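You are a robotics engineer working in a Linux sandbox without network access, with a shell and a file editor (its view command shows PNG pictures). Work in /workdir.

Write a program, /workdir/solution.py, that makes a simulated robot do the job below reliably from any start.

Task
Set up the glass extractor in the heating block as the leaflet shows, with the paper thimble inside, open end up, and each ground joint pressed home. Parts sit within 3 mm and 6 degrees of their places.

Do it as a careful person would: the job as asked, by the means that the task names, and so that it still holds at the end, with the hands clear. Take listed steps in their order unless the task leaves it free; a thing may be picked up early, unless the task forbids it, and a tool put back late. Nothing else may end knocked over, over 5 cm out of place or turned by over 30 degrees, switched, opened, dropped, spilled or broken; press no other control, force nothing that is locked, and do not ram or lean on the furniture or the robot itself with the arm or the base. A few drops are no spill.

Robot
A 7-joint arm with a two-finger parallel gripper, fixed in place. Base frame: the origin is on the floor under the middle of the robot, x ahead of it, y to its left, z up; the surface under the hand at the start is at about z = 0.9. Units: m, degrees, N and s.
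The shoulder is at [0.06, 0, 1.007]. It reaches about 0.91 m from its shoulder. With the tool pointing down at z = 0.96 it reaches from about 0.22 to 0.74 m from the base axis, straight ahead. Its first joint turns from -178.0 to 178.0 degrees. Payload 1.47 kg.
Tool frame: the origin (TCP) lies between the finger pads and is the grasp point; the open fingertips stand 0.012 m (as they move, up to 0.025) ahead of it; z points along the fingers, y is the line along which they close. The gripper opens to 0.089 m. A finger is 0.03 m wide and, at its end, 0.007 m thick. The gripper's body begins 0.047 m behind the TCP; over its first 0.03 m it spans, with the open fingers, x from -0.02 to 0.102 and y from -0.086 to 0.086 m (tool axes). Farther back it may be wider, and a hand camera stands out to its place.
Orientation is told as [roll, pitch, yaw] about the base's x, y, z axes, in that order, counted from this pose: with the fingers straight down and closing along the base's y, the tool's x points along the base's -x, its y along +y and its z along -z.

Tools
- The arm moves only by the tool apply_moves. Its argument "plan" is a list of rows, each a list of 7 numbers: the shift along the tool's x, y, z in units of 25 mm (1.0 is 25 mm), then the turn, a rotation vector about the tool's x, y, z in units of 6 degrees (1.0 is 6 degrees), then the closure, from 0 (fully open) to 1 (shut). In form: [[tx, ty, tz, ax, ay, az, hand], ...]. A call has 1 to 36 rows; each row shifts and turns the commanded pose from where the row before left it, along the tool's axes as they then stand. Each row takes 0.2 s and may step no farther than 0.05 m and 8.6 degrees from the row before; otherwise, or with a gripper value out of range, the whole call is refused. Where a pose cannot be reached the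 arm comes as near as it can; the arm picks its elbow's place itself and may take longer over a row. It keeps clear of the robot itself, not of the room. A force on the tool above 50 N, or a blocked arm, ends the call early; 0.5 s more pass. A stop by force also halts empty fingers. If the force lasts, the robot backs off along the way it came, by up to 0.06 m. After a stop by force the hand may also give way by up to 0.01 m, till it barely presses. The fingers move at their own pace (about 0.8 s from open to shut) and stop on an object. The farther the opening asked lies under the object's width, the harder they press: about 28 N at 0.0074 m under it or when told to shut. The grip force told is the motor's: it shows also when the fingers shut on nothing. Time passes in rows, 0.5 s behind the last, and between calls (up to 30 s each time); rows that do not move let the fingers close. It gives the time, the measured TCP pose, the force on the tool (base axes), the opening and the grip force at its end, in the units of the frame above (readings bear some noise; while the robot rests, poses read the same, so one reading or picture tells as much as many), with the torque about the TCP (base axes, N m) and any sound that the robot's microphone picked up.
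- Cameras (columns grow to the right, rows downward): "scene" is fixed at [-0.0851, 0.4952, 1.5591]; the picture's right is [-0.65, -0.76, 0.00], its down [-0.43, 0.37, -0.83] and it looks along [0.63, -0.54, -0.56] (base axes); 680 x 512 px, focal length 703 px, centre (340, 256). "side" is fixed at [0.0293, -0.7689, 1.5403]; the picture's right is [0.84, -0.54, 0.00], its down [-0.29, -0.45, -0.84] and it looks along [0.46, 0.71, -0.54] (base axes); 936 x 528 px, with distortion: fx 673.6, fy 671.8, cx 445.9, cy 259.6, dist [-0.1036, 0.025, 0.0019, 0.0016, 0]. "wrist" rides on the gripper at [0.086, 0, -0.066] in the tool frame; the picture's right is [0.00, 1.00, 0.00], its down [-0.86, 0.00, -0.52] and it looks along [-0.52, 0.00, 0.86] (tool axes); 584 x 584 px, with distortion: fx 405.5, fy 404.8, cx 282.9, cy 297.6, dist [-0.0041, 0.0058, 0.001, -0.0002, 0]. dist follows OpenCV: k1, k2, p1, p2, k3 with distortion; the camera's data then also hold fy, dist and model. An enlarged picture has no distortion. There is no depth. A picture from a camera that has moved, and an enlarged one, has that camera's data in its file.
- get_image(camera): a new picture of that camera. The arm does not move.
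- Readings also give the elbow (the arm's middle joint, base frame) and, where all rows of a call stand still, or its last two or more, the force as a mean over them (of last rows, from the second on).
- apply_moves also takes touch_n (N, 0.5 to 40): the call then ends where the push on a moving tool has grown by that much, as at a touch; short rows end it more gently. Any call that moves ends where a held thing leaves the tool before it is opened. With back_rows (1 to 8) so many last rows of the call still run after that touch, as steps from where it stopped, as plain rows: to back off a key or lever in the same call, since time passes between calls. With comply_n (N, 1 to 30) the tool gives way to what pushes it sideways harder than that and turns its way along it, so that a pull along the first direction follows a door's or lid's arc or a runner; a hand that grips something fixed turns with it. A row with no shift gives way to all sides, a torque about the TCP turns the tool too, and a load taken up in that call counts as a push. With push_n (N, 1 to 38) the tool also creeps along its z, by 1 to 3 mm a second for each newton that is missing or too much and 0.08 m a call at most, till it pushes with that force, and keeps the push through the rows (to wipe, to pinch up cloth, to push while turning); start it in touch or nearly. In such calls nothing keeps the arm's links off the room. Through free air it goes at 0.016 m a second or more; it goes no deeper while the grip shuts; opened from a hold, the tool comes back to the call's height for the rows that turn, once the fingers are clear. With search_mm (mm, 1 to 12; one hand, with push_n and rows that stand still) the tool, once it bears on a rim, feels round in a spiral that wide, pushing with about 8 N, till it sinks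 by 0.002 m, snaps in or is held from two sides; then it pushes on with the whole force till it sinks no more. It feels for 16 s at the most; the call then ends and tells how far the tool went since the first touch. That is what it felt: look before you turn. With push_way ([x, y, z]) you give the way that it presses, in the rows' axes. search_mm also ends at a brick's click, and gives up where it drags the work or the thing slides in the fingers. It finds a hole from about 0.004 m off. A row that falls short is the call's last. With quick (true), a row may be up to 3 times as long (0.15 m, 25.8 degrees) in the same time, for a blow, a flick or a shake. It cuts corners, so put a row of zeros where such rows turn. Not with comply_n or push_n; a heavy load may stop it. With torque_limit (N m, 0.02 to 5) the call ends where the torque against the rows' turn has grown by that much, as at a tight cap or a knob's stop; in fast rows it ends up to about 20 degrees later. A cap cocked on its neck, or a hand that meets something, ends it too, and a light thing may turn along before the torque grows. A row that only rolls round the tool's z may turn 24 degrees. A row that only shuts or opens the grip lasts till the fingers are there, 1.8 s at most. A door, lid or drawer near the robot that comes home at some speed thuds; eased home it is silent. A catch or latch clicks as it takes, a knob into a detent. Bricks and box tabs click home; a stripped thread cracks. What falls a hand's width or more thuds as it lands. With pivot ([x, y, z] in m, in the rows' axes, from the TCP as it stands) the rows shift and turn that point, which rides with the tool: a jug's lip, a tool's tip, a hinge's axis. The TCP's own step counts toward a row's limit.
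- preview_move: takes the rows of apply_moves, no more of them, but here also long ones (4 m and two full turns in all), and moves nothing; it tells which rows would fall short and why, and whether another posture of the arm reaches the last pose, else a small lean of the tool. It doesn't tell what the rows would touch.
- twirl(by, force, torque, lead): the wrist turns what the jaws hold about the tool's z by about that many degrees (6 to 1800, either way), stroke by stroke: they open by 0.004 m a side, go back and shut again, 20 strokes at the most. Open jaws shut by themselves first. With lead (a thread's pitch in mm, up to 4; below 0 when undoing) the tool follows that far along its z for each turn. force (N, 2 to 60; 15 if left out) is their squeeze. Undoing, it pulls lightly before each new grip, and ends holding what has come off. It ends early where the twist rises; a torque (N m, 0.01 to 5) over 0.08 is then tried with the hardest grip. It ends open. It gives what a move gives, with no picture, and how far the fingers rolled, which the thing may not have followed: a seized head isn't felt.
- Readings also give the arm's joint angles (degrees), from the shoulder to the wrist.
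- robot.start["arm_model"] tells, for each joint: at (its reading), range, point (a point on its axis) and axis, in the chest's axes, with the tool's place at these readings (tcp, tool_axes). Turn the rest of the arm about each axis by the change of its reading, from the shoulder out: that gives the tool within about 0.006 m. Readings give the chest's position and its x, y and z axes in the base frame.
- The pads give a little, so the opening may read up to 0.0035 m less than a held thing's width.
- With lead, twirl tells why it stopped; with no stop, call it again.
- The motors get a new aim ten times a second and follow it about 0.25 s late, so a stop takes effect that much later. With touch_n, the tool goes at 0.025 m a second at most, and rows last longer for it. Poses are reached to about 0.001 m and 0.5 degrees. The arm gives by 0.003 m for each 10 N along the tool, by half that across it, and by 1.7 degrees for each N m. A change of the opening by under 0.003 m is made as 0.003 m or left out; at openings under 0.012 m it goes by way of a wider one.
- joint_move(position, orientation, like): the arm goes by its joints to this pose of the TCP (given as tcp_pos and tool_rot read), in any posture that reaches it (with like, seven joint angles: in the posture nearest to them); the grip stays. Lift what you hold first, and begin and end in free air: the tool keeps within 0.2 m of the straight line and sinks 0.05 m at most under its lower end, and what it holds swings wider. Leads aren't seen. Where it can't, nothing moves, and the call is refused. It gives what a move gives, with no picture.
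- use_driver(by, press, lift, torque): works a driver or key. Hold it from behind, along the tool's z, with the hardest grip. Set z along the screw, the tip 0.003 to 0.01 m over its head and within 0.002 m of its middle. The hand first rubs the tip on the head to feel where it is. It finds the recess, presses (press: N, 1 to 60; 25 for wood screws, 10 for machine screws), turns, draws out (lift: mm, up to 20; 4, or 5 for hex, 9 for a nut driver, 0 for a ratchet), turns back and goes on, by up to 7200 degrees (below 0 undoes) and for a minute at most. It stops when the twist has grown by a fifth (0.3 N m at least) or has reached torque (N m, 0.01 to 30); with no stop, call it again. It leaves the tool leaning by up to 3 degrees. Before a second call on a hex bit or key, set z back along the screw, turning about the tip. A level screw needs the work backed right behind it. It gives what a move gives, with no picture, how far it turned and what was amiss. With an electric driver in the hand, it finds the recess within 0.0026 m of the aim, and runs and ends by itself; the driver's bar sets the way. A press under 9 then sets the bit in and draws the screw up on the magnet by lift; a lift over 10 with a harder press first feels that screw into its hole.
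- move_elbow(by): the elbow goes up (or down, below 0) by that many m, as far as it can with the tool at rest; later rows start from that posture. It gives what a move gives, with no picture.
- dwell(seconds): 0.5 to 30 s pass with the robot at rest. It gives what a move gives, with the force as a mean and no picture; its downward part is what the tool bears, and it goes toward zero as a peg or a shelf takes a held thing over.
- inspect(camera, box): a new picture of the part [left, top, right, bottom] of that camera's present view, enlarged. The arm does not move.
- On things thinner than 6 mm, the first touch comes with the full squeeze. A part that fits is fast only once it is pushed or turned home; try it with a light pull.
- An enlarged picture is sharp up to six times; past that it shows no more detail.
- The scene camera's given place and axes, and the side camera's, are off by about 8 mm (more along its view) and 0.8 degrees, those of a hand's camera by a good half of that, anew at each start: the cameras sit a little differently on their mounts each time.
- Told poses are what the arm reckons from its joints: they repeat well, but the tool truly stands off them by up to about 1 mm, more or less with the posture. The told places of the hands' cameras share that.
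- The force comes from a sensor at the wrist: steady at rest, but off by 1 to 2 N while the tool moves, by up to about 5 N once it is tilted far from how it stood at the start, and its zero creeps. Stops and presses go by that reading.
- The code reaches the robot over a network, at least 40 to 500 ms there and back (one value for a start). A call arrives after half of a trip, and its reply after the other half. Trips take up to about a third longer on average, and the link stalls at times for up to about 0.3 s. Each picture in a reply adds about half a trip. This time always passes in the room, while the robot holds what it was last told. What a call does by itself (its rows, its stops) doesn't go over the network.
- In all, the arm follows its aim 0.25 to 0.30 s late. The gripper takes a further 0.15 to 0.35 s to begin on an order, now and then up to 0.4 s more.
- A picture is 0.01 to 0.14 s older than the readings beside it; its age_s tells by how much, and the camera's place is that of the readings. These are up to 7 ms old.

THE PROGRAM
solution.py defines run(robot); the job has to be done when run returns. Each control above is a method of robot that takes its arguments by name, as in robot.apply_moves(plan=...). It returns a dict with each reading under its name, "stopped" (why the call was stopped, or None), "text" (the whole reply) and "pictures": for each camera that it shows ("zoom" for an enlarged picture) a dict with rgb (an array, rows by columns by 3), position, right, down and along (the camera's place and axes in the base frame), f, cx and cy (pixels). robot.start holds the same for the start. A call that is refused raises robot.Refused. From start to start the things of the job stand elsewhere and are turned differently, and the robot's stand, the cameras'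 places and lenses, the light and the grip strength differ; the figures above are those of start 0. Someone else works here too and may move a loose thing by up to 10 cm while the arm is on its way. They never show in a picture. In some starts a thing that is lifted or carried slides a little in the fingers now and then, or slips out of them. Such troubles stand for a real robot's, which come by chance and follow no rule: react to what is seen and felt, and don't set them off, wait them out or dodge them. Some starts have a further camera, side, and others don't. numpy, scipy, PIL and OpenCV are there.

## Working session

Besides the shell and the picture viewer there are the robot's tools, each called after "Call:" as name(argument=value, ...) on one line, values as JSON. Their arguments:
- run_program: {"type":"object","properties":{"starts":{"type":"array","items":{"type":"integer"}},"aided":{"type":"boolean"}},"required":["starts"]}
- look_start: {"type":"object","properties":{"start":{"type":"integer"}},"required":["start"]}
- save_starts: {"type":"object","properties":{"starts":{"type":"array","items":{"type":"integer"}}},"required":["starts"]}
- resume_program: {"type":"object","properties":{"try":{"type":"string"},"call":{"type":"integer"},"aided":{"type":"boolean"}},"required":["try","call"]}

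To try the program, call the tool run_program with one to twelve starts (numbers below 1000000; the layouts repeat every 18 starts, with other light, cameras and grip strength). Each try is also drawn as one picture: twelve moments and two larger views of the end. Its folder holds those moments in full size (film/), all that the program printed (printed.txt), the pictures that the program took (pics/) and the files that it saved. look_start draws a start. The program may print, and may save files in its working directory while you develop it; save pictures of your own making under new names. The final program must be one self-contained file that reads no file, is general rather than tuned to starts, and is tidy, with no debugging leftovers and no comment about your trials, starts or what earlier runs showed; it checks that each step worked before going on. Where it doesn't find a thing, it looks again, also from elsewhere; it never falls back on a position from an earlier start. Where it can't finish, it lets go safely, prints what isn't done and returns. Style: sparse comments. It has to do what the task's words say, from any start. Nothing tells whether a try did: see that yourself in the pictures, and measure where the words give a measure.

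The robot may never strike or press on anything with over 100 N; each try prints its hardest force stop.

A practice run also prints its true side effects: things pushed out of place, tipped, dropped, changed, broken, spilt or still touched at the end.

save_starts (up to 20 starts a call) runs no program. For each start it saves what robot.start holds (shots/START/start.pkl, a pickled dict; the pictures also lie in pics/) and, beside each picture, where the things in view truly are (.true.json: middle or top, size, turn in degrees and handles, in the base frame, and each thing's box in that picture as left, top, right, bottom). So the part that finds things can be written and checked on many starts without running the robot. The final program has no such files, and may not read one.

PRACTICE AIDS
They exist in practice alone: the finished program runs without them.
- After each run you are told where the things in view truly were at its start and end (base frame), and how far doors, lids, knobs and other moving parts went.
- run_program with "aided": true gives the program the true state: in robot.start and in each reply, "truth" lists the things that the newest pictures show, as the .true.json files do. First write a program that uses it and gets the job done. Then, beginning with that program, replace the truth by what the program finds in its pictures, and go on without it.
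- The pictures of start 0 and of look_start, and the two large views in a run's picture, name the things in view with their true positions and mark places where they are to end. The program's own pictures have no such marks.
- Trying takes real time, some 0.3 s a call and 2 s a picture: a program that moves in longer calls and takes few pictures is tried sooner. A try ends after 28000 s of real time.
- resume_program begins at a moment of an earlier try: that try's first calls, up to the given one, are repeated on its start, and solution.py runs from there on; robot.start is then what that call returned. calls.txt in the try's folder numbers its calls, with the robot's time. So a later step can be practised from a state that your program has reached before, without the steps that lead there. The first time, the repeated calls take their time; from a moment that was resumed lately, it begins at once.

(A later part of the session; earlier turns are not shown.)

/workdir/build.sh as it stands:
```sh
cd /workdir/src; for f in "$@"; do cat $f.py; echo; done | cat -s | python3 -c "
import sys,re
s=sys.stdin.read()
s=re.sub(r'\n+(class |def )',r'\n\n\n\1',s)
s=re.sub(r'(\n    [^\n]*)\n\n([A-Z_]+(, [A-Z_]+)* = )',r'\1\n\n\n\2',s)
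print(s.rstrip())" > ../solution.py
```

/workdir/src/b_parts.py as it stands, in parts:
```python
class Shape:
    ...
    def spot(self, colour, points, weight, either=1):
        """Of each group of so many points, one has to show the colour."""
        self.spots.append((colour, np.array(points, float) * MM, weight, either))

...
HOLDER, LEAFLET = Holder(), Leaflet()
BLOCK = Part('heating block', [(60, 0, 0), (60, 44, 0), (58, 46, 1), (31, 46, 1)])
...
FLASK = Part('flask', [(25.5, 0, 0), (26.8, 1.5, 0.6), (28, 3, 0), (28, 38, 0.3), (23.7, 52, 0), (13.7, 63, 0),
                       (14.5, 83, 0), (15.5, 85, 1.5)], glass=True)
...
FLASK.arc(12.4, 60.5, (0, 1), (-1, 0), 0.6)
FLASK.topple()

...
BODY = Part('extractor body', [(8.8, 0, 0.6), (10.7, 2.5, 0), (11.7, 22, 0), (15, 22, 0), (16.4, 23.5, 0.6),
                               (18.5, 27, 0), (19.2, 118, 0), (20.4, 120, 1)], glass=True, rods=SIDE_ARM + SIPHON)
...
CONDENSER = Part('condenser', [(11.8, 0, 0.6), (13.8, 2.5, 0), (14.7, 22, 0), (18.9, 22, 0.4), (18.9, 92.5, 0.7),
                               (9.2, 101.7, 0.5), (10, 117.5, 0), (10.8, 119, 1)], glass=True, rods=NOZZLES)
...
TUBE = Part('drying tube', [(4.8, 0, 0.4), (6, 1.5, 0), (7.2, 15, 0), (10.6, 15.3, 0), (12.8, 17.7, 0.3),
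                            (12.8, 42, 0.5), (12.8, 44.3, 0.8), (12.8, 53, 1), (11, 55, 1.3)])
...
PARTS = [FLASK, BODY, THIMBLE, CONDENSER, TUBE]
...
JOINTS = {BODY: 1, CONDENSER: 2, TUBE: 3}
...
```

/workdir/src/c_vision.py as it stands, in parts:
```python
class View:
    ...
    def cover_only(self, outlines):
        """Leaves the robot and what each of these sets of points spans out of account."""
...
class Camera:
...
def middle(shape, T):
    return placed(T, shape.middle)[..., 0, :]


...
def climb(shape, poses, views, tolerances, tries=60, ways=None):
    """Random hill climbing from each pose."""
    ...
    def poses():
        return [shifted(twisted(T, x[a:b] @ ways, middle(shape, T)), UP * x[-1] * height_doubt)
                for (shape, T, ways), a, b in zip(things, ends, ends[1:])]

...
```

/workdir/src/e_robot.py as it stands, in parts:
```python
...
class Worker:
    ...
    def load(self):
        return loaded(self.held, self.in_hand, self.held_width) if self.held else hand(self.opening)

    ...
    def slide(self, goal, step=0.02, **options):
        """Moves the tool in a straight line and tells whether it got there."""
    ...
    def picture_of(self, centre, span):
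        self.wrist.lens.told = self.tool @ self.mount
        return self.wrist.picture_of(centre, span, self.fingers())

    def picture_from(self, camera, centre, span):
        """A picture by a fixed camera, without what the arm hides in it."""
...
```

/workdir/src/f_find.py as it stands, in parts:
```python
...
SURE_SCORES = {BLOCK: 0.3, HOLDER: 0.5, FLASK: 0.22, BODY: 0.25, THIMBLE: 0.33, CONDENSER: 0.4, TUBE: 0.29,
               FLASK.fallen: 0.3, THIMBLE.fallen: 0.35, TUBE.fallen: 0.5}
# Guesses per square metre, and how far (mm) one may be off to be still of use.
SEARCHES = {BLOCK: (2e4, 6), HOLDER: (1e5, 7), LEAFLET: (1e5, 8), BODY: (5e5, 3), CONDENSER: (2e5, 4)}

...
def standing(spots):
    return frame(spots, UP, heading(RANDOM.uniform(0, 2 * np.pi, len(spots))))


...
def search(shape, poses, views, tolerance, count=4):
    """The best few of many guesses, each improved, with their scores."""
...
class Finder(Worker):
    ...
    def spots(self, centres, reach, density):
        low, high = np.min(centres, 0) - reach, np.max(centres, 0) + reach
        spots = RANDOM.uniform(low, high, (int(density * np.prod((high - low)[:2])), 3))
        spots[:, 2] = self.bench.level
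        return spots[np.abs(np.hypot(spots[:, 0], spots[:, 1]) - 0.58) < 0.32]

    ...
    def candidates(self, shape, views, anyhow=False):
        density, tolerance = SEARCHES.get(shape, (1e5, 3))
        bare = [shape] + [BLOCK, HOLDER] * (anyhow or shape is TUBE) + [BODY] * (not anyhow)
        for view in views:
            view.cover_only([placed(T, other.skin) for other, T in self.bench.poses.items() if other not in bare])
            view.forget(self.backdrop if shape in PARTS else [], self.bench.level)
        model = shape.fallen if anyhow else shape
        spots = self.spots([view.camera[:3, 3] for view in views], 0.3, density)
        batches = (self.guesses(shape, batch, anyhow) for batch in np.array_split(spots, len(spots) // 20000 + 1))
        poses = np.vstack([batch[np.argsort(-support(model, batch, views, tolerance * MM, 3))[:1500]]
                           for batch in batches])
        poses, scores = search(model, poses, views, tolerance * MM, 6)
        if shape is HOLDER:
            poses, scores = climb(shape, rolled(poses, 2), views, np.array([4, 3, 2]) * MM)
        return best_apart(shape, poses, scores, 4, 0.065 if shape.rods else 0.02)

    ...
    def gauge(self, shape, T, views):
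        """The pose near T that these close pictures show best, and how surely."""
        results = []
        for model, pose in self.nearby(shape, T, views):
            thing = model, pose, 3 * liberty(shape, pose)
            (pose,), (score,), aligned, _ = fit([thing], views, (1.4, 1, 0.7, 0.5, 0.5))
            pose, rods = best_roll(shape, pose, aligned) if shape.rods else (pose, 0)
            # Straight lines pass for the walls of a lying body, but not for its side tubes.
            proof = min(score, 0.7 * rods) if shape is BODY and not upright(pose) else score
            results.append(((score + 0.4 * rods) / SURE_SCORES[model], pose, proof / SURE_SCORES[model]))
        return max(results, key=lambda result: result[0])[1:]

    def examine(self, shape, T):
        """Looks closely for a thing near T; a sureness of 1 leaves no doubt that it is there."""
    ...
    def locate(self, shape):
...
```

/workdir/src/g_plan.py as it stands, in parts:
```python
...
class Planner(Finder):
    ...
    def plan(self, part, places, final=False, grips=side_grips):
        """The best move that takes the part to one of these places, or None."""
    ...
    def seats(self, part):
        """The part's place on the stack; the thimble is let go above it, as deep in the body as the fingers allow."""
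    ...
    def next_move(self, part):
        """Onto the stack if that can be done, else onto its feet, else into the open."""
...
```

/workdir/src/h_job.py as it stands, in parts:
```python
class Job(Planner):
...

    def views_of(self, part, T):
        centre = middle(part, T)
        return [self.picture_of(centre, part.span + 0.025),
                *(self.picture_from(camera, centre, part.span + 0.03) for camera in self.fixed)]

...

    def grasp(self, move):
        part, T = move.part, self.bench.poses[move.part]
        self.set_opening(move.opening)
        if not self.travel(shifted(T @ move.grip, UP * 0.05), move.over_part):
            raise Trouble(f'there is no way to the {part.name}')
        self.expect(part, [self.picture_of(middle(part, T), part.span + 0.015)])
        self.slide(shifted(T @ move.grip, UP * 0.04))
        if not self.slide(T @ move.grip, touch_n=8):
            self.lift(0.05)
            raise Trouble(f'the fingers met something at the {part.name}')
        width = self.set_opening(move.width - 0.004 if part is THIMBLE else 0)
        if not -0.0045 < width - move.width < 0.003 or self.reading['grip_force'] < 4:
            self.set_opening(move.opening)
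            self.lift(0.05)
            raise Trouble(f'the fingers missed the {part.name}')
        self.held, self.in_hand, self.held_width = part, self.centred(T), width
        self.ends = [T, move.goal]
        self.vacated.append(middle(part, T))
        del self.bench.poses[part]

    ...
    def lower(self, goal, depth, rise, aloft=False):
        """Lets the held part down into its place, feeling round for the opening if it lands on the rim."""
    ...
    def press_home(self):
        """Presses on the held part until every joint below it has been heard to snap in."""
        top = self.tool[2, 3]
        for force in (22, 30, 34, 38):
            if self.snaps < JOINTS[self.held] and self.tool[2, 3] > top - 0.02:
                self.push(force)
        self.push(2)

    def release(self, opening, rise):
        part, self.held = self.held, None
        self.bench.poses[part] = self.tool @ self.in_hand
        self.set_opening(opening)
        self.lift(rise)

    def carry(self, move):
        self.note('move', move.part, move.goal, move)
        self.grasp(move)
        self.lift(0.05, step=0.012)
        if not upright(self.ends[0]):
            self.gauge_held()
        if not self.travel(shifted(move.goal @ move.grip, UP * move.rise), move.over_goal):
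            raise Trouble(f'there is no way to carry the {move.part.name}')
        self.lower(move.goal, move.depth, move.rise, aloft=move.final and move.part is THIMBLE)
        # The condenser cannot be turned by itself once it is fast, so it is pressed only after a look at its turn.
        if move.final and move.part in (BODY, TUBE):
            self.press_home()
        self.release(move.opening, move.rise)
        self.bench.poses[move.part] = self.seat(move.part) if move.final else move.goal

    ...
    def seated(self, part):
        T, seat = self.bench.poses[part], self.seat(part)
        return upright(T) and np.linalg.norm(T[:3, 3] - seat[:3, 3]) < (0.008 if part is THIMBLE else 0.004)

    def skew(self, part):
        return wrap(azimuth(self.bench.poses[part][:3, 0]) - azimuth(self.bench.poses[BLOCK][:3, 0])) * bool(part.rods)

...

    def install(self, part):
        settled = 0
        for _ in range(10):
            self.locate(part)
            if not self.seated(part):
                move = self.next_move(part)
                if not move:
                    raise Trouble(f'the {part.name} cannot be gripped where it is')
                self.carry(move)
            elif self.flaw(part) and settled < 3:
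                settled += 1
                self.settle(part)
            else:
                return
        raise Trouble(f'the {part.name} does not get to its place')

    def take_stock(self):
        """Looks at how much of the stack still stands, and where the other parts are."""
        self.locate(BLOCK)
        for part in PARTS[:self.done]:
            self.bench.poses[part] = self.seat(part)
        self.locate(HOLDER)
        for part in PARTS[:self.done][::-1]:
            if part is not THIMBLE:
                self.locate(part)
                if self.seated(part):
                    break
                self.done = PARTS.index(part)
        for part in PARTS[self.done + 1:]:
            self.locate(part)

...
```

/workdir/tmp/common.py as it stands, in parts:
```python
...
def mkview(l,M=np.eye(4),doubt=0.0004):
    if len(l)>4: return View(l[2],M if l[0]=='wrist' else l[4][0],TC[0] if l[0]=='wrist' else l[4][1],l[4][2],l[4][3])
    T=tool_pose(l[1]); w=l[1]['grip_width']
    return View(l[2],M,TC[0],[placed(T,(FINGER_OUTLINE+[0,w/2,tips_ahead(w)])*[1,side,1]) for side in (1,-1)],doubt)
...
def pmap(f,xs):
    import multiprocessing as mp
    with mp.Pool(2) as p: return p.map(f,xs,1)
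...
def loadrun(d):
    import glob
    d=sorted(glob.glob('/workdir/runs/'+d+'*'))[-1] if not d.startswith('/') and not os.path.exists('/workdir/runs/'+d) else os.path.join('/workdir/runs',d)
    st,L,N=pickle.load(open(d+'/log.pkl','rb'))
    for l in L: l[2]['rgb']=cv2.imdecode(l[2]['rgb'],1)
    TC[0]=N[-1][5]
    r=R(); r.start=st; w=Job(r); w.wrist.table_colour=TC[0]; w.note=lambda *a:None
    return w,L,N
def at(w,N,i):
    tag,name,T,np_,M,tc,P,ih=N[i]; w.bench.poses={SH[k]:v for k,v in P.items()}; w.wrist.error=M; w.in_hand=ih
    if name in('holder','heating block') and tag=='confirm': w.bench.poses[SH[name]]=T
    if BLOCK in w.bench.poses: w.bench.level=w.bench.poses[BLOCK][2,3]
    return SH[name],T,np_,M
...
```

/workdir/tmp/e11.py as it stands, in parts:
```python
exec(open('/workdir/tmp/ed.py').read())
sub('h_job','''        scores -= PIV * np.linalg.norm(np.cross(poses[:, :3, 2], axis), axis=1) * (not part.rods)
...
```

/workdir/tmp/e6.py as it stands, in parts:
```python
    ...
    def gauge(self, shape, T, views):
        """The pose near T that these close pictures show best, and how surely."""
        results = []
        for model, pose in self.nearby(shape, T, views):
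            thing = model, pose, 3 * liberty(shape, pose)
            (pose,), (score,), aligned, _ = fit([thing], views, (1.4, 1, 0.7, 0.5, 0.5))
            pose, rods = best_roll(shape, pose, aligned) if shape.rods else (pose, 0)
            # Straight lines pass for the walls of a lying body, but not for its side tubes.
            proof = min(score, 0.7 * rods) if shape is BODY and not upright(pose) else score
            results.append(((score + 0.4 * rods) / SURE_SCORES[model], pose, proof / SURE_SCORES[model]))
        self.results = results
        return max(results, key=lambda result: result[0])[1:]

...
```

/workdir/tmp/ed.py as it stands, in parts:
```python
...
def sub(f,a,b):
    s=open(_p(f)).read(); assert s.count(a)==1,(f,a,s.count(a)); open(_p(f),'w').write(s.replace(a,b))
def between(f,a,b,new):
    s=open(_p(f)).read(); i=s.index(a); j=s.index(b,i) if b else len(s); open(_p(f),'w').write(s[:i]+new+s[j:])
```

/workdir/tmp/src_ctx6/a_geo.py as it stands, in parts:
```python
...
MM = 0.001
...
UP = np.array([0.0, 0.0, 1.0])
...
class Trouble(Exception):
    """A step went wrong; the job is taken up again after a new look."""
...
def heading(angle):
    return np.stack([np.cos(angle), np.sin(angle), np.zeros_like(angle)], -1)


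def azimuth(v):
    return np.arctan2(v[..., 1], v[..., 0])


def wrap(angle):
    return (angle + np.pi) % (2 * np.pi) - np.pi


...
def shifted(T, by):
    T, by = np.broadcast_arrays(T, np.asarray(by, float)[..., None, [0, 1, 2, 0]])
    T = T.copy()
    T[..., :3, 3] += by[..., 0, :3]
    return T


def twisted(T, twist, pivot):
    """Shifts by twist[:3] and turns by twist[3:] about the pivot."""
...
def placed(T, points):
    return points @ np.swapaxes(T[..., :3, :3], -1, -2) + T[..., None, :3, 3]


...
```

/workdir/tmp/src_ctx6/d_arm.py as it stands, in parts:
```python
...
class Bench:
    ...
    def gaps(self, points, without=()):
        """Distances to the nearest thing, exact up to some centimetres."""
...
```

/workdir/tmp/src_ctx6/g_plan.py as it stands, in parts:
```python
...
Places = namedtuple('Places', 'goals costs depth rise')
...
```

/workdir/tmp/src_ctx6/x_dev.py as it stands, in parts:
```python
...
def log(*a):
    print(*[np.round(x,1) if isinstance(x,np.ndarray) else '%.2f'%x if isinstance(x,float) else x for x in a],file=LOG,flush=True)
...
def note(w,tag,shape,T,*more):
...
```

```bash
cd /workdir; cat src/g_plan.py src/x_dev.py src/x_drop2.py; cat tmp/common.py tmp/t84.py tmp/t70.py
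```

```text
def contact(part, in_hand, width):
    """How much (mm) of the part's axis lies between the pads, for each of its poses in the tool frame."""
    axis = placed(in_hand, np.outer(np.arange(0, part.length, MM), UP))
    behind_tips = tips_ahead(np.reshape(width, (-1, 1))) - axis[..., 2]
    return ((np.abs(axis[..., 0]) < 0.014) & (np.abs(behind_tips - 0.018) < 0.017)).sum(1)


def side_grips(part, T):
    """Tool poses in the part's frame, with the part's width there and how poor each hold is."""
    ways = circle(24) if upright(T) else np.radians(np.add(*grid([0, 180], [-30, -22, -15, -8, 0, 8, 15, 22, 30])))
    way, tilt, depth, zone = grid(azimuth(np.cross(UP, T[2, :3] + 1e-9)) + ways, np.radians(np.arange(-120, 121, 15)),
                                  [0.015] if upright(T) else [0.014, 0.01, 0.006], range(len(GRIPS[part])))
    edge, end, width, poor = np.array(GRIPS[part])[zone].T
    sin, cos = np.abs(np.sin(tilt)), np.abs(np.cos(tilt))
    beyond = depth - 0.015 * cos
    inward = heading(way + np.pi / 2) * np.where(tilt < 0, -1, 1)[:, None]
    z = inward * sin[:, None] - np.outer(end * np.cos(tilt), UP)
    tips = np.outer(edge + end * 0.015 * sin, UP) + inward * beyond[:, None]
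    poses = frame(tips - z * tips_ahead(width)[:, None], z, np.cross(heading(way), z))
    hold = contact(part, np.linalg.inv(poses), width)
    costs = 12 / np.clip(hold, 1, 20) + 0.3 * sin * upright(T) + 100 * (0.015 - depth) + 2 * (np.abs(tilt) > 1.6)
    costs += poor * (not upright(T)) + 0.5 * zone * upright(T)
    pad = np.c_[(*grid(np.linspace(-0.015, 0.015, 5), [0], np.linspace(-0.03, 0, 6)),)]
    pads = placed(poses, pad + np.c_[0 * width, width / 2, tips_ahead(width)][:, None])
    axis = placed(np.linalg.inv(poses), np.outer(np.linspace(0, part.length, 40), UP))
    in_palm = ((np.abs(axis[..., 0]) < 0.04) & (axis[..., 2] < -0.035)).any(1)
    keep = (hold > 4) & (part.distance(pads).min(1) > -0.0008) & ~in_palm & ((T @ poses)[:, 2, 2] < 0.05)
    return poses[keep], width[keep], costs[keep]


def end_grips(part, T):
    """Grips from end to end, for a short part that lies close along something."""
    tilt, aside, depth, way = grid(np.radians(np.arange(-45, 46, 15)), [-0.008, 0, 0.008], [0.007, 0.003], [-1, 1])
    z = heading(azimuth(-T[2, :3]) + tilt)
    x = np.cross(np.outer(way, UP), z)
    poses = frame(part.middle + x * aside[:, None] + z * (depth - tips_ahead(part.length))[:, None], z, x)
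    return poses, np.full(len(poses), part.length), 3 + 100 * (np.abs(aside) - depth)


# Poses to put a part in, with their costs, how deep it dips in there, and from how high it is let down.
Places = namedtuple('Places', 'goals costs depth rise')
Move = namedtuple('Move', 'part grip width opening goal depth rise over_part over_goal final cost')


class Planner(Finder):
    """Chooses grips and postures."""

    def __init__(self, robot):
        super().__init__(robot)
        self.origin, self.vacated = None, []

    def handling(self, tools, widths, play, rise, part):
        """For tool poses that are reached from above: the cost of each, and the posture up there."""
        keys = np.c_[tools.reshape(-1, 16), widths].round(4) + 0.0
        _, first, same = np.unique(keys, axis=0, return_index=True, return_inverse=True)
        tools, widths = tools[first], widths[first]
        room = np.full(len(tools), -1.0)
        for width in np.unique(widths):
            chosen = (widths == width) & (tools[:, 2, 2] < 0.05)
            spheres = np.vstack([hand(width), hand(width + 2 * play)])
            room[chosen] = np.min([self.bench.room(shifted(tools[chosen], UP * up), spheres, [part])
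                                   for up in (0, 0.02, rise)], 0)
        free = np.flatnonzero(room > 0.0015)
        low, index = self.arm.postures(tools[free])
        index = free[index]
        costs, postures = np.full(len(tools), np.inf), np.zeros((len(tools), 7))
        if len(index):
            high, found = self.arm.solve(shifted(tools[index], UP * rise), low)
            cost = np.maximum(self.arm.strain(low), self.arm.strain(high)) + 0.004 / np.minimum(room[index], 0.015)
            cramped = np.minimum(self.bench.arm_room(low), self.bench.arm_room(high)) < 0.003
            cost[~found | cramped | (np.abs(high - low).max(1) > 0.6)] = np.inf
            order = np.argsort(-cost)
            costs[index[order]], postures[index[order]] = cost[order], high[order]
        return costs[same.ravel()], postures[same.ravel()]

    def plan(self, part, places, final=False, grips=side_grips):
        """The best move that takes the part to one of these places, or None."""
        T, (goals, goal_costs, depth, rise) = self.bench.poses[part], places
        holds, widths, costs = grips(part, T)
        spheres = np.array([hand(width) for width in widths])
        sweep = np.vstack([np.outer([0, 0.02, 0.04], pose[2, :3]) for pose in (T, goals[0])])
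        own = (part.rod_distance(placed(holds, spheres[..., :3]) + sweep[:, None, None]) - spheres[..., 3]).min((0, 2))
        options = []
        for play, extra in ((0.008, 0), (0.003, 1.5)):
            taking, over_part = self.handling(T @ holds, widths, play, 0.05, part)
            usable = np.isfinite(taking) & (own > 0.001) & ~(upright(goals[0]) & (holds[:, 2, 3] < 0.025))
            best = np.argsort(np.where(usable, costs + taking, np.inf))[:min(usable.sum(), 300)]
            hold, goal = grid(best, np.arange(len(goals)))
            if len(hold):
                leaving, over_goal = self.handling(goals[goal] @ holds[hold], widths[hold], play, rise, part)
                swing = np.abs(over_goal - over_part[hold]).sum(1)
                total = extra + costs[hold] + taking[hold] + goal_costs[goal] + leaving + 0.15 * swing
                options += [Move(part, holds[h], widths[h], widths[h] + 2 * play, goals[goal[k]], depth, rise,
                                 over_part[h], over_goal[k], final, total[k])
                            for k in np.argsort(total)[:10] for h in [hold[k]] if np.isfinite(total[k])]
        others = Bench(self.arm, self.bench.level, dict(self.bench.poses))
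        del others.poses[part]
        for move in sorted(options, key=lambda move: move.cost):
            in_hand = np.linalg.inv(move.grip)
            load = loaded(part, in_hand, move.width)
            if others.route(move.over_part, move.over_goal, load, in_hand[:3, 2]) is not None:
                return move
        return None

    def free_spots(self, part, count):
        """Spots on the table between the things, with the most room round them, and how cramped each is."""
        corners = [middle(shape, T) for shape, T in self.bench.poses.items()] + [self.origin[:3, 3]] + self.vacated
        spots = RANDOM.dirichlet(np.full(len(corners), 0.3), 1000) @ np.array(corners)
        spots[:, 2] = self.bench.level
        ring = spots[:, None] + heading(circle(12)) * np.array([0.001, 0.035, 0.07])[:, None, None, None] + UP * 0.03
        room = self.bench.gaps(ring, [part]).min((0, 2))
        costs = 100 * (0.03 - room) + 10 * np.abs(np.linalg.norm(spots[:, :2], axis=1) - 0.5)
        spots, costs = best_apart(BLOCK, frame(spots), -costs, count, 0.05)
        return spots[:, :3, 3], -costs

    def seats(self, part):
        """The part's place on the stack; the thimble is let go above it, as deep in the body as the fingers allow."""
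        seat, (_, height, depth) = self.seat(part), SEATS[part]
        goals = seat[None] if part.rods else rolled(frame(seat[:3, 3], UP, self.bench.poses[part][:3, 0])[None], 24)
        if part is THIMBLE:
            goals = np.vstack([shifted(goals, UP * (BODY.length + 0.002 - grip[0] - height)) for grip in GRIPS[part][:2]])
        costs = 150 * (goals[:, 2, 3] - goals[:, 2, 3].min())
        return Places(goals, costs, 0.02 if part is THIMBLE else depth, depth + 0.018)

    def stands(self, part, keenness=0.3):
        """Upright places in the holder or on the table, best turned as on the stack when seen from the robot."""
        spots, costs = (self.hole(part)[None, :3, 3], np.zeros(1)) if part in HOLES else self.free_spots(part, 3)
        block = self.bench.poses[BLOCK]
        spot, turn = grid(np.arange(len(spots)), wrap(circle(24)))
        alike = azimuth(block[:3, 0]) + azimuth(spots[spot]) - azimuth(block[:3, 3])
        goals = frame(spots[spot], UP, heading(alike + turn))
        return Places(goals, costs[spot] + np.abs(turn) * bool(part.rods) * keenness, 0.022 * (part in HOLES), 0.045)

    def beds(self, part, across):
        """Free places to lie, best with the top towards the robot; across is the part's way that stays level."""
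        spots, costs = self.free_spots(part, 5)
        spot, turn = grid(np.arange(len(spots)), wrap(circle(12)))
        axis = heading(azimuth(spots[spot]) + np.pi + turn)
        goals = frame(0.0, axis, np.cross(UP, axis)) @ frame(0.0, UP, across * [1, -1, 0] + 1e-9)
        goals[:, :3, 3] = spots[spot] - axis * part.length / 2
        goals[:, 2, 3] += self.bench.level - placed(goals, part.skin)[..., 2].min(1)
        return Places(goals, costs[spot] + 0.5 * np.abs(turn), 0.0, 0.05)

    def next_move(self, part):
        """Onto the stack if that can be done, else onto its feet, else into the open."""
        T = self.origin = self.bench.poses[part]
        level = np.cross(UP, T[:3, 2]) @ T[:3, :3]
        return (upright(T) and self.plan(part, self.seats(part), final=True)
                or self.plan(part, self.stands(part, 3 if upright(T) else 0.3))
                or self.plan(part, self.beds(part, level))
                or part in (THIMBLE, TUBE) and self.plan(part, self.beds(part, level), grips=end_grips))
import pickle, traceback
NAMES={'heating block':BLOCK,'extraction flask':FLASK,'paper thimble':THIMBLE,'extractor body':BODY,'coil condenser':CONDENSER,'drying tube':TUBE,'glassware holder':HOLDER,'leaflet':LEAFLET}
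LOG=open('log.txt','w')
def log(*a):
    print(*[np.round(x,1) if isinstance(x,np.ndarray) else '%.2f'%x if isinstance(x,float) else x for x in a],file=LOG,flush=True)
class Spy:
    def __init__(s,r): s.r=r; s.start=r.start; s.Refused=r.Refused; s.truth={}; s.pics=[]; s.notes=[]; s.n=0
    def __getattr__(s,n):
        def f(**k):
            s.n+=1
            try: out=getattr(s.r,n)(**k)
            except s.Refused as e: log('   REFUSED',n,str(e)[:150],s.w.reading['joint angles'],np.round(k.get('like',0)),s.w.reading['tcp_pos'],np.round(k.get('position',0),3).tolist()); raise
            for t in out.get('truth',[]) or []: s.truth[t['name']]=t
            ex=[l[:130] for l in out['text'].split('\n') if l.split(':')[0] not in ('time_s','tcp_pos','tool_rot','ft_force','torque','grip_width','grip_force','joint angles','elbow','chest position','chest axes','mean force') and not l.startswith('joints allow')]
            if n=='apply_moves':
                opts={a:b for a,b in k.items() if a in('touch_n','push_n')}
                still=not np.any(np.array(k['plan'])[:,:6])
                if [e for e in ex if 'as much as' not in e] or (ex and k.get('touch_n',0)>5) or k.get('push_n',0)>5 or (still and not opts and out['grip_force']>2): log('   #%d'%s.n,*['%s=%s'%o for o in opts.items()],'z',out['tcp_pos'][2].__format__('.4f'),'F',out['ft_force'],'M',out['torque'],'w','%.4f'%out['grip_width'],out['grip_force'],*['TOUCH' if 'as much as' in e else e for e in ex])
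            if n=='joint_move':
                d=np.abs(np.array(out['joint angles'])-k['like']).max()
                if d>25 or out['stopped'] or 'heard' in out['text']: log('   #%d jm like off'%s.n,round(d),np.round(k['like']),out['joint angles'],out['stopped'],*ex)
            if n=='inspect':
                p=dict(out['pictures']['zoom']); p['rgb']=cv2.imencode('.jpg',p['rgb'],[1,95])[1]
                s.pics.append((k['camera'],s.w.reading,p,dict(s.truth)))
            return out
        return f
def note(w,tag,shape,T,*more):
    spy=w.robot; t=next((spy.truth[k] for k,v in NAMES.items() if v is shape and k in spy.truth),None); txt=''
    if t and tag not in('move','lower','trouble'):
        c=placed(T,np.array([{BODY:[0.004,0,0.06],CONDENSER:[0,0.0125,0.0595],LEAFLET:[0,0,0.133]}.get(shape,shape.middle[0])]))[0]
        txt='e%s'%np.round((c-t['centre'])*1000,1)
        if shape in(BODY,CONDENSER,BLOCK,HOLDER): txt+=' dyaw %.1f'%np.degrees(wrap(azimuth(T[:3,0])-np.radians(t['yaw'])))
        txt+=' tilt %.1f/%.0f'%(np.degrees(np.arccos(np.clip(T[2,2],-1,1))),t['tilt'])
    if tag=='move':
        m=more[0]; more=['a%d%s s%d w%.0f c%.1f%s'%(round(np.degrees(np.arccos(-m.grip[2,2]))),'^' if m.grip[2,0]>0 else 'v',m.grip[2,3]*1000,m.width*1000,m.cost,'' if m.opening-m.width>0.01 else ' tight'),'to',str(T[:3,3].round(3))]
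    spy.notes.append((tag,shape.name,T,len(spy.pics),w.wrist.error,w.wrist.table_colour,{s.name:p for s,p in w.bench.poses.items()},w.in_hand))
    log('%d t%.0f p%d'%(len(spy.notes)-1,w.reading['time_s'],len(spy.pics)),tag,shape.name.split()[-1],txt,*more)
Worker.note=note
_picture=Camera.picture
def picture(c,at,half,hidden):
    v=_picture(c,at,half,hidden); c.robot.pics[-1]+=((c.error,c.table_colour,hidden,v.doubt),); return v
Camera.picture=picture
_run=run; _init=Job.__init__
def init(w,spy): _init(w,spy); spy.w=w
Job.__init__=init
def run(robot):
    spy=Spy(robot)
    try: _run(spy)
    except Exception as e: log(traceback.format_exc()[-900:]); print('EXC',repr(e))
    finally: import resource; log('peak MB %d cpu %d'%(resource.getrusage(0).ru_maxrss/1024,time.process_time())); pickle.dump((robot.start,spy.pics,spy.notes),open('log.pkl','wb'))
_carry=Job.carry; TODO=[FLASK,THIMBLE,TUBE]
def carry(job,move):
    part=move.part
    if part not in TODO: return _carry(job,move)
    TODO.remove(part); rng=np.random.default_rng(int(abs(job.bench.poses[BLOCK][0,3])*1e5))
    spots,costs=job.free_spots(part,4)
    axis=unit(heading(rng.uniform(0,6.28,12))+UP*(0.5 if part is FLASK else 0.7))
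    goals=np.array([frame(s+UP*(0.03 if part is FLASK else 0.05),a,x) for s in spots for a in axis for x in (UP,np.cross(UP,a))])
    m=job.plan(part,Places(goals,np.repeat(costs,24)+rng.uniform(0,3,len(goals)),0.0,0.045))
    if not m: return _carry(job,move)
    job.grasp(m); job.lift(0.05); job.travel(shifted(m.goal@m.grip,UP*m.rise),m.over_goal); job.slide(m.goal@m.grip)
    job.held=None; job.set_opening(OPEN); job.call('dwell',seconds=2); job.lift(0.06)
    raise Trouble('test drop of the '+part.name)
Job.carry=carry
_next=Job.next_move; ENDS=[THIMBLE,TUBE]
def next_move(job,part):
    T=job.origin=job.bench.poses[part]
    if part in ENDS and not upright(T):
        ENDS.remove(part); m=job.plan(part,job.beds(part,np.cross(UP,T[:3,2])@T[:3,:3]),grips=end_grips)
        if m: return m
    return _next(job,part)
Job.next_move=next_move
import os; os.environ['OPENBLAS_NUM_THREADS']='1'
for f in ['a_geo','b_parts','c_vision','d_arm','e_robot','dbg']+['f_find','g_plan','h_job']: exec(open(f'/workdir/src/{f}.py').read())
exec(open('/workdir/src/x_collect.py').read().split('class Spy')[0])
cv2.setNumThreads(1)
np.set_printoptions(precision=2,suppress=True,linewidth=170)
TC=[None]
def mkview(l,M=np.eye(4),doubt=0.0004):
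    if len(l)>4: return View(l[2],M if l[0]=='wrist' else l[4][0],TC[0] if l[0]=='wrist' else l[4][1],l[4][2],l[4][3])
    T=tool_pose(l[1]); w=l[1]['grip_width']
    return View(l[2],M,TC[0],[placed(T,(FINGER_OUTLINE+[0,w/2,tips_ahead(w)])*[1,side,1]) for side in (1,-1)],doubt)
def load(n):
    st,L=pickle.load(open(f'/workdir/data/{n}.pkl','rb'))
    TC[0]=np.median([View(l[2]).table_colour for l in L[:4]],0)
    return st,L,{NAMES[k]:t for k,t in L[-1][3].items() if k in NAMES}
def pmap(f,xs):
    import multiprocessing as mp
    with mp.Pool(2) as p: return p.map(f,xs,1)
class R: pass
SH={s.name:s for s in NAMES.values()}
def loadrun(d):
    import glob
    d=sorted(glob.glob('/workdir/runs/'+d+'*'))[-1] if not d.startswith('/') and not os.path.exists('/workdir/runs/'+d) else os.path.join('/workdir/runs',d)
    st,L,N=pickle.load(open(d+'/log.pkl','rb'))
    for l in L: l[2]['rgb']=cv2.imdecode(l[2]['rgb'],1)
    TC[0]=N[-1][5]
    r=R(); r.start=st; w=Job(r); w.wrist.table_colour=TC[0]; w.note=lambda *a:None
    return w,L,N
def at(w,N,i):
    tag,name,T,np_,M,tc,P,ih=N[i]; w.bench.poses={SH[k]:v for k,v in P.items()}; w.wrist.error=M; w.in_hand=ih
    if name in('holder','heating block') and tag=='confirm': w.bench.poses[SH[name]]=T
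    if BLOCK in w.bench.poses: w.bench.level=w.bench.poses[BLOCK][2,3]
    return SH[name],T,np_,M
def crop(v,items,c,r,size=480):
    a=v.project(c); h=r*v.scale(c); k=size/2/h
    p=dict(rgb=cv2.warpAffine(v.rgb,np.array([[k,0,size/2-k*a[0]],[0,k,size/2-k*a[1]]]),(size,size),flags=cv2.INTER_CUBIC),position=v.camera[:3,3],along=v.camera[:3,2],right=v.camera[:3,0],f=v.f*k,cx=size/2+k*(v.centre[0]-a[0])+.5,cy=size/2+k*(v.centre[1]-a[1])+.5)
    return draw(View(p),items)
exec(open('tmp/common.py').read())
w,L,N=loadrun('031_start2'); i0=[i for i,x in enumerate(N) if x[0]=='align'][0]; _,_,_,M=at(w,N,i0)
B=[mkview(l,M) for l in L[:16]]
for v in B: v.cover_only([placed(w.bench.poses[p],p.skin) for p in PARTS])
w.backdrop=B; T=N[83][2]; s=FLASK; c=middle(s,T); ims=[]
for i,k in((26,16),(27,20),(32,16),(82,16)):
    _,_,n,M=at(w,N,i); V=[mkview(l,M) for l in L[n-k:n]]; P,S=w.candidates(s,V,True)
    print(i,S,np.linalg.norm(middle(s,P)-c,axis=1)*1000,'true',[support(s.fallen,T[None],V,t*MM,e)[0].round(2) for t,e in((3,3),(2,1),(1,1))],{k.name:middle(k,p)[:2].round(3).tolist() for k,p in w.bench.poses.items() if k in PARTS},c,len(w.resting(s,T[None])))
    for v in sorted(V,key=lambda v:np.linalg.norm(v.project(c)-v.size/2))[:2]:
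        ims.append(crop(v,[(s,T)],c,0.08,360))
        u=copy.copy(v); u.rgb=np.uint8(np.dstack([np.abs(v.sharp_edges()).max(2)*200]*3)); ims.append(crop(u,[],c,0.08,360))
mont(ims,4,'tmp/a.png',0.8)
# search for dropped parts, replayed with the backdrop
exec(open('tmp/common.py').read())
import glob
WANT=[SH[k] for k in SH if k.split()[-1] in sys.argv[1].split(',')]
def one(run):
    w,L,N=loadrun(os.path.dirname(run)); out=[]; ims=[]
    i0=[i for i,x in enumerate(N) if x[0]=='align'][0]; _,_,_,M=at(w,N,i0)
    B=[mkview(l,M) for l in L[:16]]
    for v in B: v.cover_only([placed(w.bench.poses[p],p.skin) for p in PARTS])
    w.backdrop=B
    if '028' in run:
        sweeps=[(80,96),(104,124),(137,153)]; closes={THIMBLE:(60,159,161)}; at(w,N,40); false=[42,43,44,45,47,48,49,51,52,53,54,56,57,58,61,62,63]
    else:
        sweeps=[(N[i-1][3],x[3]) for i,x in enumerate(N) if x[0]=='sweep']; closes={SH[x[1]]:(i,N[i-1][3],x[3]) for i,x in enumerate(N) if x[0]=='close'}; false=[]
    def fg(V):
        if not os.environ.get("FG"): return V
        for v in V: v.forget(B,w.bench.level)
        return V
    for s,(i,a,b) in closes.items():
        if s not in WANT: continue
        _,T,n,M=at(w,N,i); 
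        if upright(T) and len(sys.argv)<3: continue
        if '029' in run: at(w,N,max(v[0] for v in closes.values()))
        w.bench.poses.pop(s,None); c=middle(s,T); txt=''
        for k,(p,q) in enumerate(sweeps):
            V=[mkview(l,M) for l in L[p:q]]; P,S=w.candidates(s,V,not upright(T)); d=np.linalg.norm(middle(s,P)-c,axis=1)
            txt+=' | '+' '.join(('*%.2f*' if e<0.015 else '%.2f')%x for x,e in zip(S,d))
        for V in ([mkview(l,M) for l in L[a:a+2]],[mkview(l,M) for l in L[a+2:b]]):
            if not V: continue
            F,sc=w.gauge(s,T,fg(V)); Fl=twisted(F,np.r_[0,0,0,np.pi*unit(np.cross(F[:3,2],UP+1e-9))],middle(s,F))
            Fl=climb(s.fallen,np.tile(Fl,(5,1,1)),V,np.array([3,2,1.4,1])*MM); Fl=Fl[0][Fl[1].argmax()]
            fs=fit([(s.fallen,Fl,3*liberty(s,Fl))],V,(1.4,1,0.7,0.5,0.5)).scores[0]
            txt+=' || e%.1f %.2f flip %.2f'%(1000*np.linalg.norm(middle(s,F)-c),sc,fs)
            if len(V)>1 and len(ims)<9: ims.append(crop(V[0],[(s,F)],c,s.span+0.01,400))
        if false:
            fs=[]
            for j in false:
                _,T,n,M=at(w,N,j); w.bench.poses.pop(s,None); fs.append(w.gauge(s,T,fg([mkview(l,M) for l in L[N[j-1][3]:n]]))[1])
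            txt+=' false '+str(np.sort(fs)[::-1][:6])
        out.append('%-12s %-8s'%(run.split('/')[3],s.name[-7:])+txt)
    return out,ims
A=pmap(one,sorted(glob.glob('/workdir/runs/029*/log.pkl'))+['/workdir/runs/028_start36/log.pkl'])
print('\n'.join(sorted(sum([a[0] for a in A],[]),key=lambda l:l[13:20]))); mont(sum([a[1] for a in A],[])[::int(os.environ.get('EVERY',1))],6,'tmp/a.png',0.75)
```

```bash
cd /workdir; cat > tmp/t85.py <<'EOF'
exec(open('tmp/common.py').read())
w,L,N=loadrun('031_start2'); i0=[i for i,x in enumerate(N) if x[0]=='align'][0]; _,_,_,M=at(w,N,i0)
B=[mkview(l,M) for l in L[:16]]
for v in B: v.cover_only([placed(w.bench.poses[p],p.skin) for p in PARTS])
w.backdrop=B; T=N[83][2]; s=FLASK; c=middle(s,T)
base=list(FLASK.fallen.spots)
def one(cfg):
    dens,gl=cfg; SEARCHES[FLASK]=(dens,3); FLASK.fallen.spots=list(base)
    if gl: FLASK.fallen.spot('glints',[(0,0,z) for z in (5,20,35,50,62,72,82)],gl)
    out=[]
    for i,k in((26,16),(27,20),(32,16),(82,16)):
        _,_,n,M=at(w,N,i); V=[mkview(l,M) for l in L[n-k:n]]; t=time.time(); P,S=w.candidates(s,V,True); d=np.linalg.norm(middle(s,P)-c,axis=1)
        out.append(' '.join(('*%.2f*' if e<0.015 else '%.2f')%x for x,e in zip(S,d))+' (%.0fs)'%(time.time()-t))
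    return str(cfg)+' | '.join(out)
print('\n'.join(pmap(one,[(1e5,0),(5e5,0),(1e5,0.2),(5e5,0.2)])))
EOF
python3 tmp/t85.py
```

```text
(100000.0, 0)0.04 0.04 0.04 0.04 (10s) | 0.24 0.18 0.18 0.16 (12s) | 0.17 0.16 0.13 0.11 (10s) | *0.27* 0.16 0.15 0.13 (10s)
(500000.0, 0)*0.29* 0.05 0.04 0.04 (20s) | 0.21 0.19 0.17 0.17 (25s) | *0.26* 0.17 0.17 0.16 (19s) | 0.18 0.15 0.13 0.12 (18s)
(100000.0, 0.2)*0.29* 0.06 0.05 0.04 (11s) | *0.26* 0.19 0.18 0.17 (13s) | 0.11 0.10 0.09 0.09 (9s) | 0.16 0.13 0.13 0.13 (8s)
(500000.0, 0.2)*0.29* 0.06 0.04 0.04 (18s) | 0.18 0.18 0.17 0.15 (23s) | *0.27* 0.16 0.16 0.14 (17s) | *0.28* 0.17 0.14 0.13 (18s)
```

```bash
cd /workdir; python3 - <<'EOF'
exec(open('/workdir/tmp/ed.py').read())
sub('f_find',"SEARCHES = {BLOCK: (2e4, 6), HOLDER: (1e5, 7), LEAFLET: (1e5, 8), BODY: (5e5, 3), CONDENSER: (2e5, 4)}",
"SEARCHES = {BLOCK: (2e4, 6), HOLDER: (1e5, 7), LEAFLET: (1e5, 8), BODY: (5e5, 3), CONDENSER: (2e5, 4),\n            FLASK.fallen: (5e5, 3)}")
sub('f_find',"        density, tolerance = SEARCHES.get(shape, (1e5, 3))\n","        model = shape.fallen if anyhow else shape\n        density, tolerance = SEARCHES.get(model, (1e5, 3))\n")
sub('f_find',"        model = shape.fallen if anyhow else shape\n        spots = self.spots([view","        spots = self.spots([view")
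EOF
cat tmp/ed.py; python3 tmp/t70.py flask; sed -i "s/^FLASK.topple()$/FLASK.topple().spot('glints', [(0, 0, s) for s in np.linspace(5, 82, 7)], 0.2)/" src/b_parts.py; python3 tmp/t70.py flask
```

```text
def _p(f): return '/workdir/src/'+f+('' if f.endswith('.py') else '.py')
def sub(f,a,b):
    s=open(_p(f)).read(); assert s.count(a)==1,(f,a,s.count(a)); open(_p(f),'w').write(s.replace(a,b))
def between(f,a,b,new):
    s=open(_p(f)).read(); i=s.index(a); j=s.index(b,i) if b else len(s); open(_p(f),'w').write(s[:i]+new+s[j:])
029_start12  flask    | *0.41* *0.20* 0.14 | 0.24 0.20 0.17 0.17 || e1.6 1.60 flip 0.04 || e1.2 1.14 flip 0.06
029_start31  flask    | *0.19* 0.10 0.09 0.09 | 0.28 *0.27* 0.24 0.22 || e0.5 1.56 flip 0.02 || e1.1 1.61 flip 0.05
029_start7   flask    | *0.38* 0.21 0.20 | *0.36* 0.24 0.22 0.21 || e1.0 1.56 flip 0.01 || e0.8 1.51 flip -0.00
029_start12  flask    | *0.46* *0.25* *0.23* | *0.35* 0.26 0.21 0.20 || e1.5 1.85 flip 0.10 || e1.2 1.38 flip 0.12
029_start31  flask    | *0.21* 0.13 0.09 0.09 | *0.27* 0.25 0.24 0.23 || e0.7 1.69 flip 0.11 || e0.9 1.82 flip 0.12
029_start7   flask    | *0.39* *0.25* 0.21 | *0.39* 0.22 0.22 0.21 || e0.9 1.61 flip 0.17 || e1.8 1.54 flip 0.05
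```

```bash
cd /workdir; cat tmp/t74.py; sed -i 's/FLASK.fallen: 0.3, THIMBLE/FLASK.fallen: 0.34, THIMBLE/' src/f_find.py; grep -n "FLASK.fallen" src/*.py
```

```text
# cross scores of the upright and fallen models
exec(open('tmp/common.py').read())
import glob,collections
def one(run):
    w,L,N=loadrun(os.path.dirname(run)); out=[]
    for i,x in enumerate(N):
        s=SH[x[1]]
        if s not in(FLASK,THIMBLE,TUBE) or x[0] not in('close','confirm'): continue
        _,T,n,M=at(w,N,i); w.bench.poses.pop(s,None)
        if x[0]=='close': P=L[N[i-1][3]:n][:2]
        else: P=[l for l in L[N[i-1][3]:n] if l[0]=='wrist'][-2:]
        if not P: continue
        t=P[-1][3][[k for k,v in NAMES.items() if v is s][0]]
        kind='false' if np.linalg.norm(middle(s,T)-t['centre'])>0.02 else 'lie' if t['tilt']>20 else 'up' if t['centre'][2]<0.95 and s is not FLASK or t['centre'][2]<0.945 else 'seat'
        t0=time.time(); w.gauge(s,T,[mkview(l,M) for l in P])
        b=[max([r[0] for r in w.results if upright(r[1])==u]+[0]) for u in(True,False)]
        out.append((s.name,kind,*b,time.time()-t0,run.split('/')[3],i))
    return out
A=sum(pmap(one,sorted(glob.glob('/workdir/runs/02[689]*/log.pkl'))),[])
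D=collections.defaultdict(list)
for a in A: D[a[:2]].append(a[2:5])
for k in sorted(D): 
    d=np.array(D[k]); print(k,len(d),'up',np.percentile(d[:,0],[0,10,50,100]),'fallen',np.percentile(d[:,1],[0,10,50,100]),'diff',np.percentile(d[:,0]-d[:,1],[0,100]),'t %.1f'%d[:,2].mean())
pickle.dump(A,open('tmp/t74.pkl','wb'))
src/f_find.py:3:               FLASK.fallen: 0.34, THIMBLE.fallen: 0.35, TUBE.fallen: 0.5}
src/f_find.py:6:            FLASK.fallen: (5e5, 3)}
```

```bash
cd /workdir; cp src/f_find.py tmp/f_find.bak; python3 - <<'EOF'
exec(open('/workdir/tmp/ed.py').read())
sub('f_find',"        return max(results, key","        self.results = results\n        return max(results, key")
EOF
sed "s/if s not in(FLASK,THIMBLE,TUBE) or/if s is not FLASK or/; s#02\[689\]\*#0[23][16890]*#" tmp/t74.py > tmp/t74f.py; ls runs | tr '\n' ' ' | cut -c1-1500; timeout 550 python3 tmp/t74f.py; cp tmp/f_find.bak src/f_find.py
```

```text
020_start0 020_start2 020_start3 020_start6 021_start0 021_start1 021_start2 021_start3 021_start4 021_start5 022_start10 022_start2 022_start3 022_start7 022_start8 022_start9 023_start11 023_start12 023_start13 023_start14 023_start15 023_start16 023_start17 023_start6 024_start11 024_start12 024_start15 024_start16 024_start18 024_start6 025_start19 025_start20 025_start21 025_start22 025_start23 025_start24 025_start25 025_start27 026_start28 026_start29 026_start30 026_start31 026_start32 026_start33 026_start34 026_start35 027_start35 028_start36 028_start37 028_start38 028_start39 028_start40 028_start41 028_start43 029_start11 029_start12 029_start19 029_start2 029_start21 029_start31 029_start4 029_start7 030_start12 030_start2 030_start21 030_start7 031_start12 031_start19 031_start2 031_start4 
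('flask', 'false') 139 up [0.   0.   0.   2.11] fallen [0.   0.   0.   0.77] diff [-0.7   1.34] t 2.4
('flask', 'lie') 33 up [0.   0.   0.   0.06] fallen [0.97 1.18 1.48 1.77] diff [-1.77 -0.97] t 2.4
('flask', 'seat') 39 up [0.19 0.47 2.18 2.31] fallen [0. 0. 0. 0.] diff [0.19 2.31] t 0.6
('flask', 'up') 53 up [1.91 2.15 2.29 2.4 ] fallen [0.33 0.37 0.48 0.82] diff [1.4  2.02] t 2.3
```

```bash
cd /workdir; python3 - <<'EOF'
import pickle
A=pickle.load(open('tmp/t74.pkl','rb'))
for a in A:
    if a[1]=='seat' and a[2]<1.5 or a[1]=='false' and max(a[2:4])>0.7: print(a)
EOF
```

```text
('flask', 'seat', np.float64(0.30097399653636364), 0, 0.6217401027679443, '020_start0', 76)
('flask', 'seat', np.float64(0.18607220577346842), 0, 0.6660032272338867, '020_start2', 82)
('flask', 'seat', np.float64(0.48753123032694207), 0, 0.683063268661499, '020_start2', 118)
('flask', 'seat', np.float64(0.20415194716145418), 0, 0.6542530059814453, '020_start2', 172)
('flask', 'seat', np.float64(0.40498649154427924), 0, 0.6497054100036621, '020_start2', 196)
('flask', 'false', 0, np.float64(0.7012549086003745), 2.4652812480926514, '020_start2', 274)
('flask', 'false', np.float64(1.7706236363097332), np.float64(0.6891886909794109), 2.1629695892333984, '021_start3', 22)
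('flask', 'false', np.float64(1.933780670885642), np.float64(0.6155038015556406), 2.292996883392334, '026_start32', 15)
('flask', 'false', np.float64(2.107226466344371), np.float64(0.7704565417858611), 2.314639091491699, '028_start37', 15)
```

```bash
cd /workdir; python3 - <<'EOF'
exec(open('/workdir/tmp/ed.py').read())
between('h_job',"    def views_of(","    def grasp(",'''    def views_of(self, shape, T, beyond=0.0):
        centre, span = middle(shape, T), shape.span + beyond
        return [self.picture_of(centre, span + 0.025),
                *(self.picture_from(camera, centre, span + 0.03) for camera in self.fixed)]

    def miss(self, shape, elsewhere=()):
        """Breaks off for a thing that seems to have moved, unless a closer look has already cleared such a doubt."""
        place = self.bench.poses[shape][:3, 3]
        if not any(np.linalg.norm(place - cleared) < 0.005 for cleared in self.doubted):
            self.doubted.append(place)
            self.bench.ghosts += [(shape, T) for T in elsewhere]
            raise Trouble(f'the {shape.name} is no longer in its place')

    def expect(self, part, views):
        T = self.bench.poses[part]
        score = climb(part, T[None], views, np.array([2, 1.4, 1]) * MM)[1][0]
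        self.note('hover', part, T, score)
        if score < 0.12:
            self.miss(part)

    def expect_block(self):
        T = self.bench.poses[BLOCK]
        poses, scores = search(BLOCK, standing(self.spots([T[:3, 3]], 0.11, 1e5)), self.views_of(BLOCK, T, 0.07), 5 * MM)
        self.note('block', BLOCK, poses[0], scores * 10, np.linalg.norm(poses[:, :3, 3] - T[:3, 3], axis=1) * 1000)
        if scores[0] > 0.25 and np.linalg.norm(poses[0, :3, 3] - T[:3, 3]) > 0.008:
            self.miss(BLOCK, poses[:1])

''')
sub('h_job',"        self.lower(move.goal, move.depth, move.rise, aloft","        if move.final and move.part is FLASK:\n            self.expect_block()\n        self.lower(move.goal, move.depth, move.rise, aloft")
between('h_job',"    def skew(","    def install(",'''    def keyed(self, part):
        """The parts whose turn matters and is set by turning this one."""
        fast = part in JOINTS and self.snaps >= JOINTS[part]
        return [each for each in (BODY, CONDENSER) if each is part or fast and JOINTS[each] < JOINTS[part]]

    def skew(self, part):
        right = azimuth(self.bench.poses[BLOCK][:3, 0])
        return np.mean([wrap(azimuth(self.bench.poses[each][:3, 0]) - right) for each in self.keyed(part)] or [0])

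    def flaw(self, part):
        if abs(self.skew(part)) > np.radians(3):
            return f'the {part.name} is turned by {np.degrees(self.skew(part)):.0f} degrees'
        if self.snaps < JOINTS.get(part, 0):
            return f'the joint of the {part.name} was not heard to go home'
        return None

    def look_below(self, part):
        """Measures anew how the parts that are fast under this one are turned."""
        for each in self.keyed(part):
            if each is not part:
                T = self.bench.poses[each]
                found = self.examine(each, T)
                self.bench.poses[each] = found.pose
                if found.sureness < 1 or not self.seated(each):
                    self.bench.poses[each] = T

    def settle(self, part):
        """Turns a seated part right, with all that is fast to it, and presses it home."""
        poses, twist = self.bench.poses, np.r_[0, 0, 0, -UP * self.skew(part)]
        goals = {each: twisted(poses[each], twist, poses[each][:3, 3]) for each in [part, *self.keyed(part)]}
        move = self.plan(part, Places(goals[part][None], np.zeros(1), 0.0, 0.05))
        if move:
            self.note('move', part, move.goal, move)
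            self.grasp(move)
            self.slide(shifted(move.goal @ move.grip, UP * MM), step=0.0003)
            self.press_home()
            self.release(move.opening, move.rise)
            self.bench.poses.update(goals)

''')
between('h_job',"    def install(","    def take_stock(",'''    def install(self, part):
        settled = 0
        for _ in range(10):
            self.locate(part)
            if self.seated(part):
                self.look_below(part)
                if not self.flaw(part) or settled == 3:
                    return
                settled += 1
                self.settle(part)
            else:
                move = self.next_move(part)
                if not move:
                    raise Trouble(f'the {part.name} cannot be gripped where it is')
                self.carry(move)
        raise Trouble(f'the {part.name} does not get to its place')

''')
EOF
cat > src/x_fake.py <<'EOF'
_carry=Job.carry; TODO=[FLASK,TUBE]
def carry(job,move):
    if move.part is FLASK and move.final and FLASK in TODO:
        TODO.remove(FLASK); rng=np.random.default_rng(int(abs(job.bench.poses[BLOCK][0,3])*1e5))
        T=job.bench.poses[BLOCK]; keep=dict(job.bench.poses)
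        for _ in range(20):
            job.bench.poses[BLOCK]=shifted(T,heading(rng.uniform(0,6.28))*rng.uniform(0.02,0.1))
            job.bench.ghosts=[(BLOCK,T)]
            m=job.plan(FLASK,job.seats(FLASK),final=True) if job.bench.gaps(job.bench.poses[BLOCK][None,:3,3]+UP*0.05,[BLOCK])[0]>0.04 else None
            job.bench.ghosts=[]
            if m is None:
                m=job.plan(FLASK,job.seats(FLASK),final=True) if job.bench.gaps(job.bench.poses[BLOCK][None,:3,3]+UP*0.05,[BLOCK])[0]>0.04 else None
            if m: log('FAKE',(job.bench.poses[BLOCK]-T)[:3,3]*1000); return _carry(job,m)
        job.bench.poses[BLOCK]=T
    _carry(job,move)
    if move.part is TUBE and move.final and TUBE in TODO:
        TODO.remove(TUBE); job.locate(TUBE); sk=Job.skew; Job.skew=lambda *a:np.radians(7); job.settle(TUBE); Job.skew=sk
        log('FAKE turn')
Job.carry=carry
EOF
bash build.sh a_geo b_parts c_vision d_arm e_robot f_find g_plan h_job x_dev x_fake; python3 -c "import solution"; rm -f log.txt
```

```text
(no output)
```

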